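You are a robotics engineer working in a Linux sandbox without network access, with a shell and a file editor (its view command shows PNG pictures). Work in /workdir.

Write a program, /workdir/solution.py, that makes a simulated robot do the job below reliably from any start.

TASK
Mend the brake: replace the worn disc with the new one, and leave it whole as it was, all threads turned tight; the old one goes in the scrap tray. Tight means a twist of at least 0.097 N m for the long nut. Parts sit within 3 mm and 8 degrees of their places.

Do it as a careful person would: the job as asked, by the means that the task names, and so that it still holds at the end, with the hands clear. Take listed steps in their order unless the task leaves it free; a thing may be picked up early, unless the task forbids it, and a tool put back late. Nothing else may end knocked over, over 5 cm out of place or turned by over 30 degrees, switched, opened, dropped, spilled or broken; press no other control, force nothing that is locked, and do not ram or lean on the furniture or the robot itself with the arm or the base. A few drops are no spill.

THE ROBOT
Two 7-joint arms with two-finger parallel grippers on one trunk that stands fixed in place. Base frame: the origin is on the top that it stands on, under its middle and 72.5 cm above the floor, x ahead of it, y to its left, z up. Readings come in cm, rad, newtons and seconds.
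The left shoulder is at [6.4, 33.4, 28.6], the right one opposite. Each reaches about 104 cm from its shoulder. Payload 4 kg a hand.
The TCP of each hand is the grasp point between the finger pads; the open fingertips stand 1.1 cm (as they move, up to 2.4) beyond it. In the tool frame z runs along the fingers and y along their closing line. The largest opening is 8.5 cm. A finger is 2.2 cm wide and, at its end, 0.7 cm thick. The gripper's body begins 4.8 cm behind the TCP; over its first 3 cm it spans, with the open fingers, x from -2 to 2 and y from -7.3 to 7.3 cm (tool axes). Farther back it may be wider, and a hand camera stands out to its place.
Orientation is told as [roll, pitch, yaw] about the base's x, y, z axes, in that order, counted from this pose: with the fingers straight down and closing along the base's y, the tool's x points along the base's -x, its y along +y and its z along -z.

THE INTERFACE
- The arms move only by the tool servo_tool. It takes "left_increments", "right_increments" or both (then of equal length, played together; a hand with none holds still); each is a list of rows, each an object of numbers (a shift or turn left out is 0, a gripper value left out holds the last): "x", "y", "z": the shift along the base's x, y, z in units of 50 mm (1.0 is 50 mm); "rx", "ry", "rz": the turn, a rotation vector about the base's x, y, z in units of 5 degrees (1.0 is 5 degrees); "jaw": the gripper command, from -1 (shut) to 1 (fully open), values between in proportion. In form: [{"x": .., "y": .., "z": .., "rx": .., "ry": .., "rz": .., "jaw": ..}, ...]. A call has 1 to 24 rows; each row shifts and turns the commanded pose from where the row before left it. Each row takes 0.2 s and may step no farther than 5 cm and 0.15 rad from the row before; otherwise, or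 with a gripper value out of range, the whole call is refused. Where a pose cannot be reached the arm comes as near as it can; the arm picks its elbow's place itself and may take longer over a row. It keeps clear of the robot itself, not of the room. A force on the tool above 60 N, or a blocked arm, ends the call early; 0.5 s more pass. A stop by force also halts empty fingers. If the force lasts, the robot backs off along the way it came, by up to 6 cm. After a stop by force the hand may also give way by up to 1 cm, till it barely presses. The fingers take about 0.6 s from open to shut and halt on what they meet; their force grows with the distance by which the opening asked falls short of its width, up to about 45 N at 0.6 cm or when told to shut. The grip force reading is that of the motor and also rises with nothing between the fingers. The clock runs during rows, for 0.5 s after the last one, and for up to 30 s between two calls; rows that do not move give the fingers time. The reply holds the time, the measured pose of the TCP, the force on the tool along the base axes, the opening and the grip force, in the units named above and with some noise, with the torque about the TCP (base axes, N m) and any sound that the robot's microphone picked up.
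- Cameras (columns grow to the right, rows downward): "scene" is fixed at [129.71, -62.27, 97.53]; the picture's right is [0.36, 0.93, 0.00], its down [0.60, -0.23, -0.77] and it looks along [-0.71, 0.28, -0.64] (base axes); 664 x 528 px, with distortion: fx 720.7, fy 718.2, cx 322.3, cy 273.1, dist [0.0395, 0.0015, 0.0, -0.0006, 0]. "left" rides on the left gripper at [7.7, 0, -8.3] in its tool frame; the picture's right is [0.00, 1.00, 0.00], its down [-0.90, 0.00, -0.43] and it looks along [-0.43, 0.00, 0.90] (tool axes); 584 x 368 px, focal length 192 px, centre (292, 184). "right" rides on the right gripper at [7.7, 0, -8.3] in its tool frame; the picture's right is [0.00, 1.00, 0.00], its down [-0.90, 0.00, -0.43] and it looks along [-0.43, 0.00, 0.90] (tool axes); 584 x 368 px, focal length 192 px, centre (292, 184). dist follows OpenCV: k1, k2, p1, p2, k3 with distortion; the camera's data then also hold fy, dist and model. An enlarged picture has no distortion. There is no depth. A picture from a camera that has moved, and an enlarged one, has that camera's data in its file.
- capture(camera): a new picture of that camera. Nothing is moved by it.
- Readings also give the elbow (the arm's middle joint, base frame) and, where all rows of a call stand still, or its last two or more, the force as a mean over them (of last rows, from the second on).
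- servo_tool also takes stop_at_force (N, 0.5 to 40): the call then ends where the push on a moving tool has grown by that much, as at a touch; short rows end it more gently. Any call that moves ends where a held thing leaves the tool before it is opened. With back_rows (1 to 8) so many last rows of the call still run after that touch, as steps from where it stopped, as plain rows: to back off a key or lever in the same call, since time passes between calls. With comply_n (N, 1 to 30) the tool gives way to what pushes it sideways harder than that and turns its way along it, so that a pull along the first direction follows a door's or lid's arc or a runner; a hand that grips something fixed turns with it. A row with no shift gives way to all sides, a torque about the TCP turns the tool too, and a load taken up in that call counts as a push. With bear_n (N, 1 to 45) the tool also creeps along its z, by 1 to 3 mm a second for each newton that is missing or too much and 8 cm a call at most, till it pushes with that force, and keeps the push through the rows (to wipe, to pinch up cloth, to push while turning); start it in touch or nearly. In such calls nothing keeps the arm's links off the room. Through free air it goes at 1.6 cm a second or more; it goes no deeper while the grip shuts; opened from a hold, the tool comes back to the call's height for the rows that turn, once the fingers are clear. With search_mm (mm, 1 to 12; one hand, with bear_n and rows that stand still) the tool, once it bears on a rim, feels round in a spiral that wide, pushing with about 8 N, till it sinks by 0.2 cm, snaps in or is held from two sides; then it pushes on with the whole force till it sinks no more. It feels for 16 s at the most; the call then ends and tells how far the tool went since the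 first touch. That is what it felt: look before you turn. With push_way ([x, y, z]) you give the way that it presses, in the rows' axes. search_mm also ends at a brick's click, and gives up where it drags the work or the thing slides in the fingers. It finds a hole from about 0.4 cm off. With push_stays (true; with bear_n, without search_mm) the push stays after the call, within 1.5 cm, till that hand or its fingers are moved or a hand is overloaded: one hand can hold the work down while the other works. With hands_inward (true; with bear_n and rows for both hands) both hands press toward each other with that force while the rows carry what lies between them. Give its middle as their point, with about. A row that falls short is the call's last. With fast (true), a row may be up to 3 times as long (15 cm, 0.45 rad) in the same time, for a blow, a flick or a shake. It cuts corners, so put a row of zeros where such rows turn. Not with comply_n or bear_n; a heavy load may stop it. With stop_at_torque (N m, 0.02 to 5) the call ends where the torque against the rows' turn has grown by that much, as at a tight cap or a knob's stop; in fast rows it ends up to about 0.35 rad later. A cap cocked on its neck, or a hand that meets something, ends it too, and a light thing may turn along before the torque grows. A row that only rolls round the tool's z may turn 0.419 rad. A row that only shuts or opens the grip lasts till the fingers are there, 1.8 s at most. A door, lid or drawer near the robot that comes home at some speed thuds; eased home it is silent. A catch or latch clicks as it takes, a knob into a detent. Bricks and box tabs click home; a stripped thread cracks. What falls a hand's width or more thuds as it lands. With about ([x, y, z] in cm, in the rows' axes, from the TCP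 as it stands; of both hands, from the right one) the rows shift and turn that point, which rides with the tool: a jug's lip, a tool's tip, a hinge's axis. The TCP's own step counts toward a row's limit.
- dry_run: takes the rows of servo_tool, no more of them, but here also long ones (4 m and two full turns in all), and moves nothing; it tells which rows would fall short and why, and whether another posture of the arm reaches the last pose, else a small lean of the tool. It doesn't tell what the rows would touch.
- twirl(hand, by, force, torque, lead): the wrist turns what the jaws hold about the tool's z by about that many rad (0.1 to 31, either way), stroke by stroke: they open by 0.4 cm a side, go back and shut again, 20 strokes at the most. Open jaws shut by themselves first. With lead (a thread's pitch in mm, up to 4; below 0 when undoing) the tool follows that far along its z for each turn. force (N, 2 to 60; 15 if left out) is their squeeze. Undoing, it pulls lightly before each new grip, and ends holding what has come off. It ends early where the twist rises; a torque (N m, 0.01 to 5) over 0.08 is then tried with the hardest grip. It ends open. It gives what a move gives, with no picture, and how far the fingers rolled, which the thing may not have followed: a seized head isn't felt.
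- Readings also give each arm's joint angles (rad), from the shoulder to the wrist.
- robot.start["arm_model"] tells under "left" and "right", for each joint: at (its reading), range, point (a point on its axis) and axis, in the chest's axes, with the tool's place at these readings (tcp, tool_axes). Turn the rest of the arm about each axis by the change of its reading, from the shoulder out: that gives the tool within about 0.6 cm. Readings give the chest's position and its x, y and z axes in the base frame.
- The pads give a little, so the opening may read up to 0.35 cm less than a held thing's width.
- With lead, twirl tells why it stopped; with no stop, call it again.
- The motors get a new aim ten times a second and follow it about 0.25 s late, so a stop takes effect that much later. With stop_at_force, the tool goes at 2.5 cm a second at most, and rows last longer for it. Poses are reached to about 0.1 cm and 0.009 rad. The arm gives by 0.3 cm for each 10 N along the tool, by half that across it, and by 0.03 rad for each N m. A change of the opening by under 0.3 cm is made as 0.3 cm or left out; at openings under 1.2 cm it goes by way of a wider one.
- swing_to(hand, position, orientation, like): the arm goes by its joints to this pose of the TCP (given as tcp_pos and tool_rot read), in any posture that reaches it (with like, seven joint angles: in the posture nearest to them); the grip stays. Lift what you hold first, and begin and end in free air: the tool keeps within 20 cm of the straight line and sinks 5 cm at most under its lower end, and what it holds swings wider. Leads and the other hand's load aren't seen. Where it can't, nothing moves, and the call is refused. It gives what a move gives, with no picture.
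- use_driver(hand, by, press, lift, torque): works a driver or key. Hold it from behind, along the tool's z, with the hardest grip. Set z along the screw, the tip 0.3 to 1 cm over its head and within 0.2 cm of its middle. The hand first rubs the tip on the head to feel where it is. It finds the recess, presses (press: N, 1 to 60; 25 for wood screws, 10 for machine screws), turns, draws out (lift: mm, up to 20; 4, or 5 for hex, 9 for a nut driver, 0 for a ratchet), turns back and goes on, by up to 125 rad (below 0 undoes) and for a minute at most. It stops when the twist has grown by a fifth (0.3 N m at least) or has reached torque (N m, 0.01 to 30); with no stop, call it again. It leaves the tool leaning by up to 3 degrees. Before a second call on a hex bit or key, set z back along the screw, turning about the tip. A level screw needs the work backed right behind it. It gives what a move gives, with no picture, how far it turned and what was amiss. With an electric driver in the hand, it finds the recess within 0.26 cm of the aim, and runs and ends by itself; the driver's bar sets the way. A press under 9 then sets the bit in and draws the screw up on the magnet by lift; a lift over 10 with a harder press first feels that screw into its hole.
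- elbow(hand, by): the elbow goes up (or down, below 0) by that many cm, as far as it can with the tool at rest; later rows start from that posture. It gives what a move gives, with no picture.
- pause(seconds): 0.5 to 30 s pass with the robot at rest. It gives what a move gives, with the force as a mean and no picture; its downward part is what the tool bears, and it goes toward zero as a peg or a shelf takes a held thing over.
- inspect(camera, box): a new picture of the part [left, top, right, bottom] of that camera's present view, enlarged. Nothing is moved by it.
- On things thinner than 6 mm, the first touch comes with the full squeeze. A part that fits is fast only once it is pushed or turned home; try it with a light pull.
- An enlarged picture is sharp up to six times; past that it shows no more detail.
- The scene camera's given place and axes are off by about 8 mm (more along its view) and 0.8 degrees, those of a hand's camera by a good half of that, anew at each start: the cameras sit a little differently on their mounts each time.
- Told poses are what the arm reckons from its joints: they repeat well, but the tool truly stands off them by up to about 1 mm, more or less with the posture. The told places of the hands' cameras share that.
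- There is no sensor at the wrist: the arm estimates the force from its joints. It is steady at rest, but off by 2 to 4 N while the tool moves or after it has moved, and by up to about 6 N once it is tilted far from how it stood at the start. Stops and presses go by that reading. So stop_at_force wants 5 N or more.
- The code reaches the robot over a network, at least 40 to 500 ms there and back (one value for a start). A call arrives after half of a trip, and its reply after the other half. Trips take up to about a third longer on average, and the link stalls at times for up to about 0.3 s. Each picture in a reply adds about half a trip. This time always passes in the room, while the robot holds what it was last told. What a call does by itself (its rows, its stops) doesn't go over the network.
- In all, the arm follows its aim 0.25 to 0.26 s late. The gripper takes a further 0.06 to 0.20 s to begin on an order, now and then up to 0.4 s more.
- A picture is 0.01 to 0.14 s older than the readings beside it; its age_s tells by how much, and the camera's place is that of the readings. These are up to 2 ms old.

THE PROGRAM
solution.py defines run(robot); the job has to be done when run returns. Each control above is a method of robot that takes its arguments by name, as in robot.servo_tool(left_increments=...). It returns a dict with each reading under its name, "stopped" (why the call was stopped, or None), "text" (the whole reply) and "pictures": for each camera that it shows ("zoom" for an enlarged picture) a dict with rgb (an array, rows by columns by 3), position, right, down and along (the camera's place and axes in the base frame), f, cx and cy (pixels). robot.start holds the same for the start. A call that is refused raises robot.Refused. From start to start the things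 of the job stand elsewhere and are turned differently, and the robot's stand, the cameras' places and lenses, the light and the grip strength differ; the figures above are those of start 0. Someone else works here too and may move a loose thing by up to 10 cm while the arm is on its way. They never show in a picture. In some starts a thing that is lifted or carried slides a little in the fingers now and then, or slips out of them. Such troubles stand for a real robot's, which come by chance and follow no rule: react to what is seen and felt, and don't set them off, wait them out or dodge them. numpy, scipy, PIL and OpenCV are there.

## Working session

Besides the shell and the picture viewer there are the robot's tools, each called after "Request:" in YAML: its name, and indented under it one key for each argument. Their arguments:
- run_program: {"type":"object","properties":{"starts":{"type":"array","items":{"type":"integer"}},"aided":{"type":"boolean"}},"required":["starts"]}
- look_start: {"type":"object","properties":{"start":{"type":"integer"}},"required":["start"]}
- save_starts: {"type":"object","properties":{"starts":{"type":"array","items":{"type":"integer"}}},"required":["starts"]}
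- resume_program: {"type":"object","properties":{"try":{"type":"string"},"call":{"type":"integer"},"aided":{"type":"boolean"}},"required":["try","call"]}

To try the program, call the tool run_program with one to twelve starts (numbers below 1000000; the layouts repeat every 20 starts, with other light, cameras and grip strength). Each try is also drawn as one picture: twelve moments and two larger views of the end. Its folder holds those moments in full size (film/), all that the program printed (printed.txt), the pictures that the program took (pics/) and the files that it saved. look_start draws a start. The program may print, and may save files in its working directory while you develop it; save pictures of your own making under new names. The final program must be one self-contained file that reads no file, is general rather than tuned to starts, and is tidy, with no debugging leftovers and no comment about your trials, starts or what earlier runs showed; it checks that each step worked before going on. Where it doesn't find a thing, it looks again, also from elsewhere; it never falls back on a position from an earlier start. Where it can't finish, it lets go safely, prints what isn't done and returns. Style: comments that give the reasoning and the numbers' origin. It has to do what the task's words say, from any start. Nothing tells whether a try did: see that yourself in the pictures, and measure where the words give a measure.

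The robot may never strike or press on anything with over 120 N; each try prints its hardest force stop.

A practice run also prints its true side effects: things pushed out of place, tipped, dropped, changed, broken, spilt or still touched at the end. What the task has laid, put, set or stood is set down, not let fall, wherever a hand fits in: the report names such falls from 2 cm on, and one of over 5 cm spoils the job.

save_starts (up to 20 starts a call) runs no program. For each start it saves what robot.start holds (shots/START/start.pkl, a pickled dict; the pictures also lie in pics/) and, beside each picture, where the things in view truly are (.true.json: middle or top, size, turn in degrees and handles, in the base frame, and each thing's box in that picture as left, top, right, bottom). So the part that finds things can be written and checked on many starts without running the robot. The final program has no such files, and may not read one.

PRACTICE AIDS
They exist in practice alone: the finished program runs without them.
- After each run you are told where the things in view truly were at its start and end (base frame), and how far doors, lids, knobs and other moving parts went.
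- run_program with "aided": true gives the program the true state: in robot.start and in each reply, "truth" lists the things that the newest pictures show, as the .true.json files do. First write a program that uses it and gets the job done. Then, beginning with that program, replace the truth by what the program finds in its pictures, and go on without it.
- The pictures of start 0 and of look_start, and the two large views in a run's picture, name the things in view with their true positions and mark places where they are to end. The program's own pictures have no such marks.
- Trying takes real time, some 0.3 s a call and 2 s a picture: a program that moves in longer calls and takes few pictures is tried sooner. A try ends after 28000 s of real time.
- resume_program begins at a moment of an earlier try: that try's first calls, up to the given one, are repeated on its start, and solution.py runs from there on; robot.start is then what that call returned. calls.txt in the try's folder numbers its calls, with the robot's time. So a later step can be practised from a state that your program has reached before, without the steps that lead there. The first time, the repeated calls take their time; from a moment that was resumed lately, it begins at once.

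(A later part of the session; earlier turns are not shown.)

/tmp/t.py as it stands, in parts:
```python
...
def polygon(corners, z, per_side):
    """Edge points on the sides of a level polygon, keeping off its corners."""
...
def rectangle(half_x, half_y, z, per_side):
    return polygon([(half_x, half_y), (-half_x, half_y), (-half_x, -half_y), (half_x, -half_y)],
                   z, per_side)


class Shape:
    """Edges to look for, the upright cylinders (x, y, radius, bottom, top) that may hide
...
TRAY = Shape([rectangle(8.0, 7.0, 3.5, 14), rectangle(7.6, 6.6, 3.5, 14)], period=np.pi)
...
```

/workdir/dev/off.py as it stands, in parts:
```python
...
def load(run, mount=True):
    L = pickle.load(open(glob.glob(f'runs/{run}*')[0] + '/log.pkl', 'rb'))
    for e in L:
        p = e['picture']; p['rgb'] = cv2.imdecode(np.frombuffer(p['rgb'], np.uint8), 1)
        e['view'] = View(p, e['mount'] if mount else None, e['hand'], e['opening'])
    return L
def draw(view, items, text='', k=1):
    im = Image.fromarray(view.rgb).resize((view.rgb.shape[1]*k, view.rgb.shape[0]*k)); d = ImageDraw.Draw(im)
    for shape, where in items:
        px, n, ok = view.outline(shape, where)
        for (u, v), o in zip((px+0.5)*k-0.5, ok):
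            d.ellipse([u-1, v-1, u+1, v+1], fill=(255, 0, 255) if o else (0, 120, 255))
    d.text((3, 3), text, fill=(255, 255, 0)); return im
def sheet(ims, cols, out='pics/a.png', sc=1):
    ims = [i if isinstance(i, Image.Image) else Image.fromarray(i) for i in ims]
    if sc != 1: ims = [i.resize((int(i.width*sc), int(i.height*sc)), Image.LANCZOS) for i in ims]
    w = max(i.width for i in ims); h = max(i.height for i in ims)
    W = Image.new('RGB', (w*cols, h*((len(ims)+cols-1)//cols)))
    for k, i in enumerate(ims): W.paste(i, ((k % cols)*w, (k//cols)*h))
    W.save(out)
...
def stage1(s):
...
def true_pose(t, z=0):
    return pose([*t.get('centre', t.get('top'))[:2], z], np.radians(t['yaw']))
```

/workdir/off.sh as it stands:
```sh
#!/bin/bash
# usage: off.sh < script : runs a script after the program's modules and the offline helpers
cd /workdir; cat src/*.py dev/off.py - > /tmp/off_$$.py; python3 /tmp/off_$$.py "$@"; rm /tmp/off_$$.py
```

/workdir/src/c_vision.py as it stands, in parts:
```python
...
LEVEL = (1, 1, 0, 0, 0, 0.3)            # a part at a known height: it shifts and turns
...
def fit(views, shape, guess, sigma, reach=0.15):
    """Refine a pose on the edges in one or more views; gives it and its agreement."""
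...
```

View /workdir/pics/a.png

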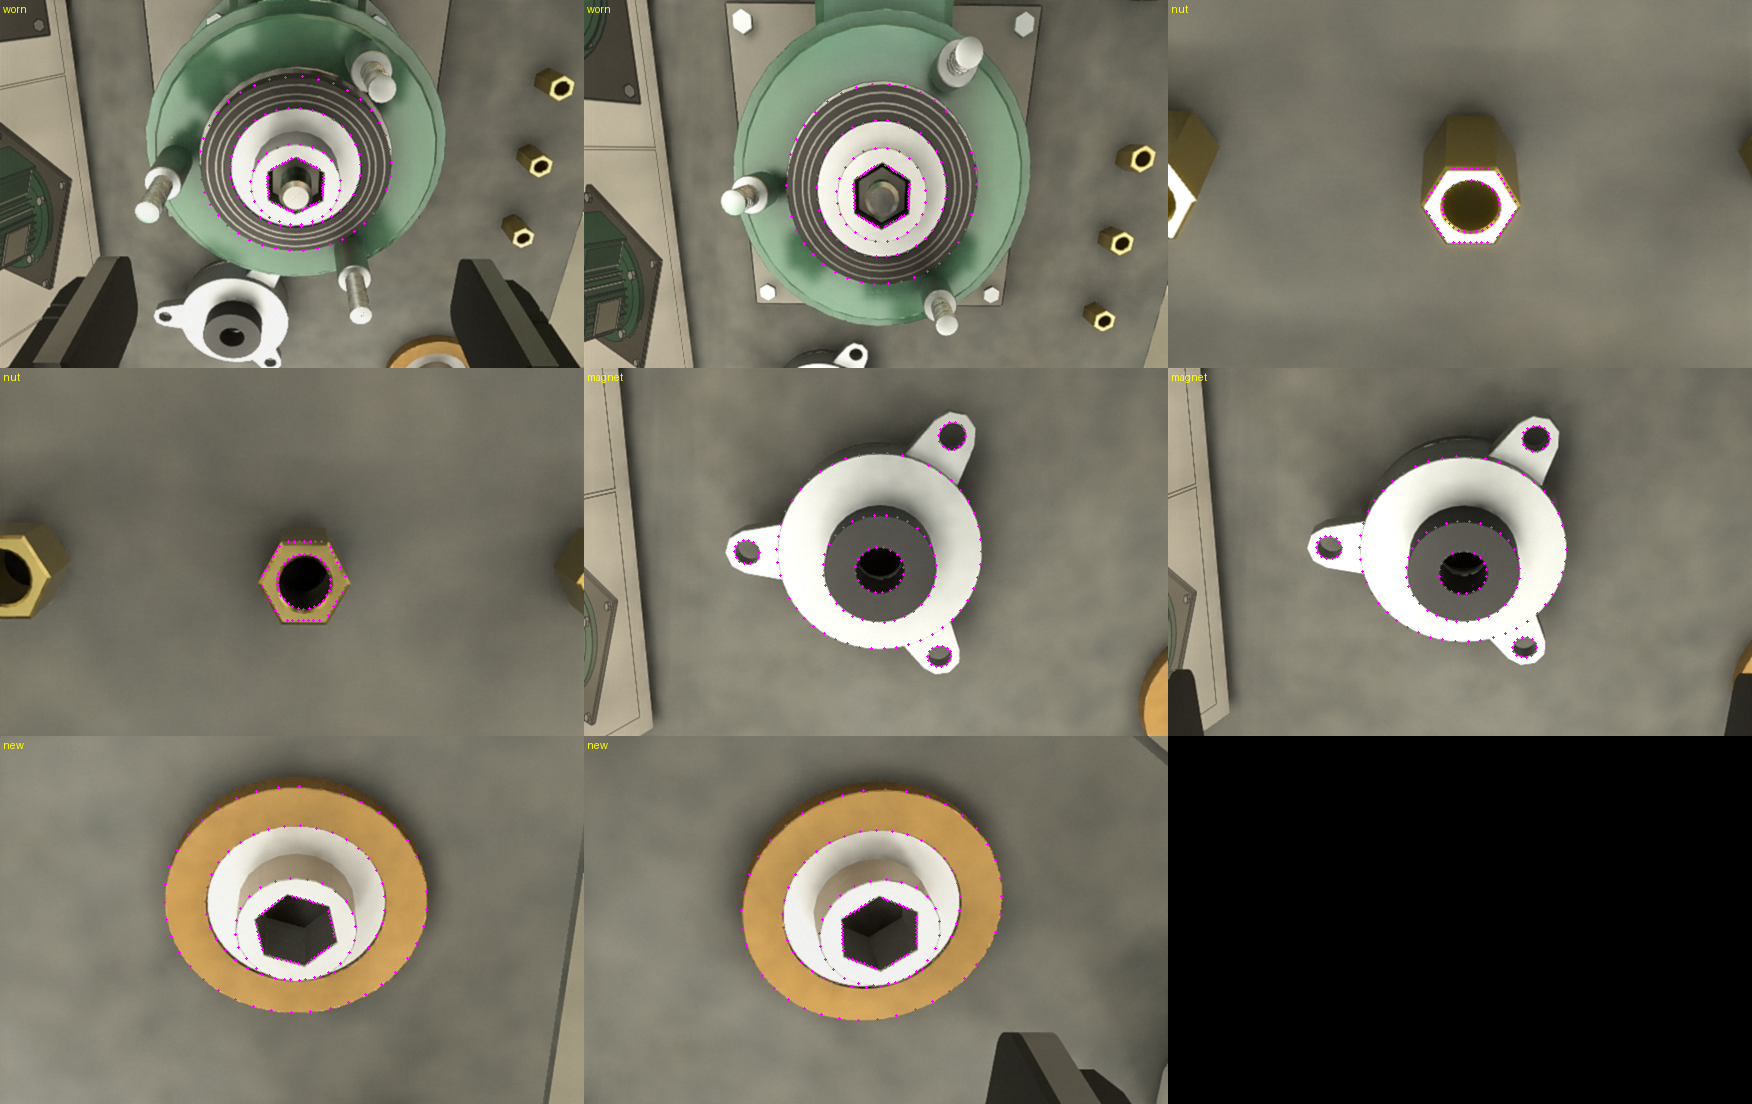

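```bash
cd /workdir && cat dev/e3.py dev/e4.py dev/e7.py; cut -c1-520 runs/006_start8/printed.txt | grep -i -E "twirl|thread|torque" | head; cut -c1-600 runs/007_start8/printed.txt | tail -8;  cut -c1-420 runs/010_start8/printed.txt | grep -i -E "search|felt|sank" | head -5
```

```text
def run(robot):
    a=Arm(robot,'right')
    c=np.array([45,-18,0.]);n=c+[4.33,-2.5,0]
    a.show('start')
    a.move(n+[0,0,19.5],yaw=0.857,step=1); a.show('up')
    tr(a.zoom(n+[0,0,15.4],2.5))
    a.fix(n+[0,0,19.0],0.857); a.show('fix')
    a.move(n+[0,0,16.0],stop_at_force=6,step=0.2); a.show('touch')
    tr(a.zoom(n+[0,0,15.4],2))
    for i in range(6):
        a.take(robot.twirl(hand='right',by=20 if i else 3,lead=1.25,torque=0.2)); a.show('twirl')
        tr(a.zoom(n+[0,0,15.4],2))
        if a.last['stopped']: break
    a.zoom(n+[0,0,15.4],5,'scene')
    a.sync(); a.move(a.p+[0,0,5])
def nut(rep,n):
    for t in rep.get('truth',[]):
        if t['name']=='long nut' and np.hypot(*(np.array(t['centre'])-n)[:2])<1.5: return t['centre'],t['yaw'],t['tilt']
def run(robot):
    a=Arm(robot,'right')
    c=np.array([45,-18,0.]);n=c+[4.33,-2.5,0]
    def T(tag):
        v=[]
        for i in range(6):
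            a.take(robot.pause(seconds=0.5)); v.append(a.g('torque')[2])
        print(tag,'yaw %.1f'%np.degrees(a.g('tool_rot')[2]),'Tz %.3f +- %.3f'%(np.mean(v),np.std(v)),a.g('opening'),a.g('grip_force'),nut(a.last,n))
    T('open')
    a.rows([{'rz':-1}]);T('free -5')
    a.rows([{'rz':2}]);T('free +5')
    a.rows([{'rz':-1}]);T('free 0')
    a.jaw(0);T('shut')
    for i in range(14):
        a.rows([{'rz':-0.6}]); 
        if 'heard' in a.last['text']: a.show()
        T('step')
    robot.capture(camera='right');T('pic')
    for i in range(20):
        a.rows([{'rz':0.6}]); T('back')
def th(rep,name):
    for t in rep.get('truth',[]):
        if t['name']==name and t['centre'][2]>8: return t['centre'],t['yaw'],t['tilt']
def run(robot):
    a=Arm(robot,'right')
    c=np.array([45,-18,0.]); Y=np.pi
    a.fix(c+[0,0,22],Y)
    a.move(c+[0,0,13.8],jaw=5); a.jaw(0)
    a.move(c+[0,0,17],step=0.6); robot.capture(camera='right')
    def probe(c,z0,z1,name,lst):
      for mode in ('comply','search','wiggle'):
        for dx,dy,da in lst:
            P=c+[dx,dy,0]
            a.move(P+[0,0,z0],yaw=Y+np.radians(da)); a.fix(P+[0,0,z0],Y+np.radians(da))
            a.move(P+[0,0,z1],stop_at_force=6,step=0.2); z=a.p[2]; t=a.last['time']
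            if mode=='comply': a.rows([{}]*12,bear_n=10,comply_n=2)
            elif mode=='search': a.rows([{}]*2,bear_n=10,search_mm=4)
            else:
                k=np.arange(24); r=0.2*np.minimum(k/12,1); r[-1]=0; xy=np.c_[r*np.cos(k*np.pi/4),r*np.sin(k*np.pi/4)]; d=np.diff(np.r_[[[0,0]],xy],axis=0)
                a.rows([{'x':float(u/5),'y':float(v/5)} for u,v in d],bear_n=8)
            print(mode,name,dx,dy,da,'%.2f ->'%z,a.p-c,'%.1f'%np.degrees(wrap(a.g('tool_rot')[2]-Y)),a.g('ft_force'),th(a.last,name),'%.1fs'%(a.last['time']-t),(a.last['stopped'] or '')[:110])
            a.sync(); a.move(a.p+[0,0,z0-a.p[2]],step=0.6)
      a.move(c+[0,0,z0],yaw=Y); a.fix(c+[0,0,z0],Y); a.move(c+[0,0,z1],stop_at_force=6,step=0.2)
      if a.p[2]>z1+0.8: a.rows([{}]*2,bear_n=10,search_mm=4); a.sync()
    probe(c,16.5,13.2,'worn disc',[(.12,0,0),(0,.25,0),(.1,.1,4)])
    a.jaw(5); a.move(c+[0,0,24],yaw=Y)
    q=np.array([29,-14,0])
    a.move(q+[0,0,24],jaw=6); a.move(q+[0,0,5.1]); a.jaw(0); a.move(q+[0,0,24]); a.move(c+[0,0,24]); a.move(c+[0,0,20.5]); robot.capture(camera='right')
    probe(c,19.5,15.8,'brake magnet',[(.12,0,0),(0,.25,0),(.1,.1,1.5)])
    a.jaw(6); a.move(c+[0,0,24],yaw=Y)
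    q=np.array([36,-33,0]);n=c+[4.33,-2.5,0]
    a.move(q+[0,0,24],jaw=2.5); a.move(q+[0,0,3.3]); a.jaw(0); a.move(q+[0,0,24]); a.move(n+[0,0,24]); a.move(n+[0,0,19]); robot.capture(camera='right')
    probe(n,19,16.8,'long nut',[(.12,0,0),(0,.25,0),(-.25,.2,0)])
start t 230.7 p [49.3, -20.59, 17.8] r [0.007, -0.019, 0.857] F [-1.1, -1.0, -0.9] T [0.09, -0.19, -0.14] o 1.31 gf 38.8 q [-0.44  0.81 -1.25  1.68  0.8   1.24  3.01] it has come off its thread and is still held ['fingers rolled: -9.425', 'strokes: 4', 'stopped: it has come off its thread and is still held']
twirl t 245.2 p [49.36, -20.46, 17.28] r [0.002, -0.003, -2.142] F [0.0, 1.6, -0.4] T [-0.29, 0.01, -0.17] o 2.13 gf 0.0 q [ 0.    0.52 -0.41  1.68  0.24  1.    0.5 ]  ['fingers rolled: 3.002', 'strokes: 2']
twirl t 309.4 p [49.34, -20.54, 16.88] r [0.002, 0.0, -0.22] F [0.3, 0.3, 0.0] T [-0.02, 0.09, -0.04] o 2.13 gf 0.1 q [ 0.93  0.65  1.04  1.73 -0.62  1.13 -3.06]  ['fingers rolled: 16.93', 'strokes: 6']
twirl t 379.7 p [49.29, -20.5, 16.55] r [-0.004, -0.005, -0.232] F [-1.0, 2.3, -1.4] T [-0.36, -0.22, -0.06] o 2.13 gf 0.1 q [ 0.94  0.66  1.06  1.74 -0.63  1.12 -3.06]  ['fingers rolled: 15.708', 'strokes: 6']
twirl t 404.6 p [49.3, -20.48, 16.54] r [0.002, 0.005, 1.579] F [0.0, 2.2, -1.1] T [-0.4, -0.03, -0.09] o 2.13 gf 0.1 q [ 0.64  0.52  0.53  1.72 -0.3   0.99 -1.56] the twist at the wrist rose to the torque asked for ['fingers rolled: 2.094', 'strokes: 3', 'stopped: the twist at the wrist rose to the torque asked for']
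back yaw 87.2 Tz -0.275 +- 0.032 1.31 38.9 ([49.3, -20.5, 14.3], 25.0, 0)
back yaw 90.2 Tz -0.162 +- 0.041 1.31 38.7 ([49.3, -20.5, 14.3], 28.0, 0)
back yaw 93.2 Tz -0.178 +- 0.049 1.31 38.5 ([49.3, -20.5, 14.3], 31.0, 0)
back yaw 96.2 Tz -0.135 +- 0.027 1.31 38.6 ([49.3, -20.5, 14.3], 35.0, 0)
back yaw 99.1 Tz -0.103 +- 0.024 1.31 38.8 ([49.3, -20.5, 14.4], 38.0, 0)
back yaw 102.3 Tz -0.205 +- 0.010 1.31 38.5 ([49.3, -20.5, 14.4], 41.0, 0)
back yaw 105.2 Tz -0.088 +- 0.007 1.31 38.7 ([49.3, -20.5, 14.4], 44.0, 0)
back yaw 108.1 Tz -0.162 +- 0.012 1.31 38.4 ([49.3, -20.5, 14.4], 47.0, 0)
search worn disc 0.12 0 0 14.02 -> [-0.02 -0.03 13.61] 1.2 [0.3, -1.2, 6.5] ([45.0, -18.0, 11.5], 0.0, 0) 17.7s 
search worn disc 0 0.25 0 14.97 -> [-0.01 -0.05 13.59] 0.5 [-1.0, 0.2, -1.2] ([45.0, -18.0, 11.6], -1.0, 0) 8.9s stopped in row 2 (right hand): it sank and bears again, or is held from two sides; the commanded pose is now t
search worn disc 0.1 0.1 4 14.94 -> [-0.01  0.02 13.6 ] 2.2 [1.0, 2.0, 4.5] ([45.0, -18.0, 11.5], 1.0, 0) 18.3s 
search brake magnet 0.12 0 0 18.38 -> [ 0.03  0.   16.36] -0.3 [-0.7, 1.6, -7.5] ([45.1, -17.0, 13.3], 0.0, 0) 3.0s stopped in row 2 (right hand): it sank and bears again, or is held from two sides; the commanded pose is now t
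search brake magnet 0 0.25 0 18.38 -> [-0.12  0.08 16.33] -0.2 [-1.6, 2.5, -6.6] ([45.0, -16.9, 13.3], 0.0, 0) 3.5s stopped in row 2 (right hand): it sank and bears again, or is held from two sides; the commanded pose is now t
```

```bash
cd /workdir && grep -n "twirl" runs/00[45]_start8/solution.py; cut -c1-330 runs/005_start8/printed.txt | tail -9; cut -c1-140 runs/007_start8/printed.txt | head -22; cut -c1-1000 runs/010_start8/printed.txt | grep -i -E "search" | tail -3; cat runs/005_start8/calls.txt | sed -n 18,34p | cut -c1-200
```

```text
runs/004_start8/solution.py:91:        a.take(robot.twirl(hand='right',by=-20,lead=-1.25)); a.show('twirl')
runs/005_start8/solution.py:92:        a.take(robot.twirl(hand='right',by=-20,lead=-1.25)); a.show('twirl')
     worn disc [45.0, -18.0, 11.6] 0.0 0 [10.5, 12.6]
twirl t 230.7 p [49.28, -20.59, 17.81] r [0.007, -0.019, 0.857] F [-1.1, -1.0, -0.9] T [0.09, -0.19, -0.14] o 1.31 gf 38.6 q [-0.44  0.81 -1.25  1.68  0.8   1.24  3.01] it has come off its thread and is still held ['fingers rolled: -9.425', 'strokes: 4', 'stopped: it has come off its thread and is still held']
     new disc [22.0, -29.5, 1.1] 73.0 0 [0.0, 2.1]
     brake magnet [45.0, -17.0, 13.3] 0.0 0 [11.4, 15.3]
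     long nut [45.0, -13.0, 14.4] 0.0 0 [13.4, 15.4]
     long nut [40.7, -20.5, 14.4] 0.0 0 [13.4, 15.4]
     long nut [49.3, -20.5, 15.6] 50.0 1 [14.6, 16.6]
     brake hood [60.0, -32.0, 4.3] 0.0 0 [0.0, 8.6]
     worn disc [45.0, -18.0, 11.6] 0.0 0 [10.5, 12.6]
open yaw 90.5 Tz -0.098 +- 0.004 2.13 0.0 ([49.3, -20.5, 14.3], 29.0, 0)
free -5 yaw 85.4 Tz -0.225 +- 0.008 2.13 0.2 ([49.3, -20.5, 14.3], 29.0, 0)
free +5 yaw 95.2 Tz -0.240 +- 0.006 2.13 0.1 ([49.3, -20.5, 14.3], 29.0, 0)
free 0 yaw 90.4 Tz 0.007 +- 0.009 2.13 0.1 ([49.3, -20.5, 14.3], 29.0, 0)
shut yaw 90.3 Tz -0.032 +- 0.038 1.31 38.8 ([49.3, -20.5, 14.3], 29.0, 0)
step yaw 87.6 Tz -0.017 +- 0.030 1.31 38.6 ([49.3, -20.5, 14.3], 28.0, 0)
step yaw 84.7 Tz 0.080 +- 0.052 1.31 38.6 ([49.3, -20.5, 14.3], 26.0, 0)
step yaw 81.6 Tz 0.115 +- 0.056 1.31 38.7 ([49.3, -20.5, 14.3], 24.0, 0)
step yaw 78.9 Tz 0.085 +- 0.055 1.31 39.0 ([49.3, -20.5, 14.3], 21.0, 0)
step yaw 75.9 Tz 0.033 +- 0.047 1.37 38.9 ([49.3, -20.5, 14.3], 20.0, 0)
step yaw 72.6 Tz 0.053 +- 0.053 1.37 39.2 ([49.3, -20.5, 14.3], 19.0, 0)
step yaw 69.8 Tz 0.142 +- 0.049 1.41 39.1 ([49.3, -20.5, 14.3], 18.0, 0)
step yaw 66.6 Tz 0.040 +- 0.043 1.41 38.2 ([49.3, -20.5, 14.3], 17.0, 0)
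step yaw 63.7 Tz 0.048 +- 0.044 1.44 38.9 ([49.3, -20.5, 14.3], 17.0, 0)
step yaw 60.6 Tz 0.142 +- 0.047 1.44 38.6 ([49.3, -20.5, 14.3], 16.0, 0)
step yaw 57.4 Tz 0.007 +- 0.073 1.48 38.6 ([49.3, -20.5, 14.3], 16.0, 0)
step yaw 54.5 Tz 0.037 +- 0.063 1.48 39.1 ([49.3, -20.5, 14.3], 16.0, 0)
step yaw 51.5 Tz -0.038 +- 0.089 1.48 38.8 ([49.3, -20.5, 14.3], 16.0, 0)
step yaw 48.4 Tz -0.113 +- 0.078 1.48 38.4 ([49.3, -20.5, 14.3], 16.0, 0)
pic yaw 48.4 Tz -0.170 +- 0.058 1.48 39.0 ([49.3, -20.5, 14.3], 16.0, 0)
back yaw 51.5 Tz 0.000 +- 0.058 1.48 39.4 ([49.3, -20.5, 14.3], 16.0, 0)
back yaw 54.3 Tz -0.023 +- 0.061 1.48 38.9 ([49.3, -20.5, 14.3], 16.0, 0)
search long nut 0.12 0 0 17.80 -> [-0.03  0.02 17.31] -0.3 [-0.8, 0.2, -0.4] ([49.3, -20.5, 15.1], -180.0, 0) 7.5s stopped in row 2 (right hand): it sank and bears again, or is held from two sides; the commanded pose is now t
search long nut 0 0.25 0 17.92 -> [-0.03 -0.02 17.31] 0.2 [-1.4, 1.4, -0.6] ([49.3, -20.5, 15.1], -179.0, 0) 4.4s stopped in row 2 (right hand): it sank and bears again, or is held from two sides; the commanded pose is now t
search long nut -0.25 0.2 0 17.92 -> [-0.08  0.   17.32] -0.4 [-1.9, 2.3, 0.2] ([49.3, -20.5, 15.1], -180.0, 0) 3.1s stopped in row 2 (right hand): it sank and bears again, or is held from two sides; the commanded pose is now t
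18 29.1 s servo_tool
19 30.8 s servo_tool
20 32.0 s servo_tool
21 33.7 s servo_tool
22 35.6 s servo_tool
23 36.7 s servo_tool
24 36.8 s capture
25 37.1 s inspect
26 38.1 s servo_tool
27 39.0 s servo_tool
28 39.1 s capture
29 39.4 s inspect
30 113.9 s twirl
31 114.1 s capture
32 114.3 s inspect
33 180.9 s twirl
34 181.1 s capture
```

```bash
cd /workdir && python3 - <<'E'
import pickle
st=pickle.load(open('shots/5/start.pkl','rb'))
print(st['arm_model']['right']['range'], st['arm_model']['left']['range'])
print([k for k in st])
E
./off.sh <<'E'
# plate, terminal box, tray sizes
ims=[]
for s in (0,2,17):
    L,M,T=stage1(s)
    for k in (0,4):
        V=L[k]['view']
        P=Shape([rectangle(8.5,8.5,0.6,16)],np.pi/2)
        B=Shape([polygon([(9.6,3.2),(6,3.2),(6,-3.2),(9.6,-3.2)],7.5,8)])
        ims.append(draw(V,[(P,M),(B,M),(TRAY,true_pose(T['scrap tray']))]))
sheet(ims,3)
for h in (8.3,8.4,8.5,8.6):
  for z in (0.4,0.6,0.8):
    r=[]
    for s in (0,2,5,17):
        L,M,T=stage1(s)
        P=Shape([rectangle(h,h,z,16)],np.pi/2,solids=[(0,0,6.4,0.6,16.5)])
        r.append(fit([L[k]['view'] for k in (0,2,3,4)],P,M,LEVEL)[1])
    print(h,z,np.round(r,2))
E
```

```text
[[-3.05433, 3.05433], [-2.19911, 2.19911], [-3.05433, 3.05433], [0.03491, 2.53073], [-3.05433, 3.05433], [-2.04204, 2.04204], [-3.05433, 3.05433]] [[-3.05433, 3.05433], [-2.19911, 2.19911], [-3.05433, 3.05433], [0.03491, 2.53073], [-3.05433, 3.05433], [-2.04204, 2.04204], [-3.05433, 3.05433]]
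['stopped', 'text', 'time', 'left_tcp_pos', 'left_tool_rot', 'left_ft_force', 'left_torque', 'left_opening', 'left_grip_force', 'left_joint angles', 'left_elbow', 'right_tcp_pos', 'right_tool_rot', 'right_ft_force', 'right_torque', 'right_opening', 'right_grip_force', 'right_joint angles', 'right_elbow', 'chest position', 'chest axes', 'pictures', 'arm_model']
8.3 0.4 [0.4  0.33 0.26 0.31]
8.3 0.6 [0.49 0.4  0.36 0.36]
8.3 0.8 [0.53 0.46 0.43 0.46]
8.4 0.4 [0.66 0.53 0.42 0.52]
8.4 0.6 [0.64 0.53 0.46 0.53]
8.4 0.8 [0.62 0.48 0.48 0.47]
8.5 0.4 [0.58 0.49 0.41 0.5 ]
8.5 0.6 [0.61 0.56 0.52 0.5 ]
8.5 0.8 [0.55 0.55 0.42 0.5 ]
8.6 0.4 [0.5  0.48 0.46 0.36]
8.6 0.6 [0.55 0.53 0.47 0.36]
8.6 0.8 [0.48 0.53 0.51 0.33]
```

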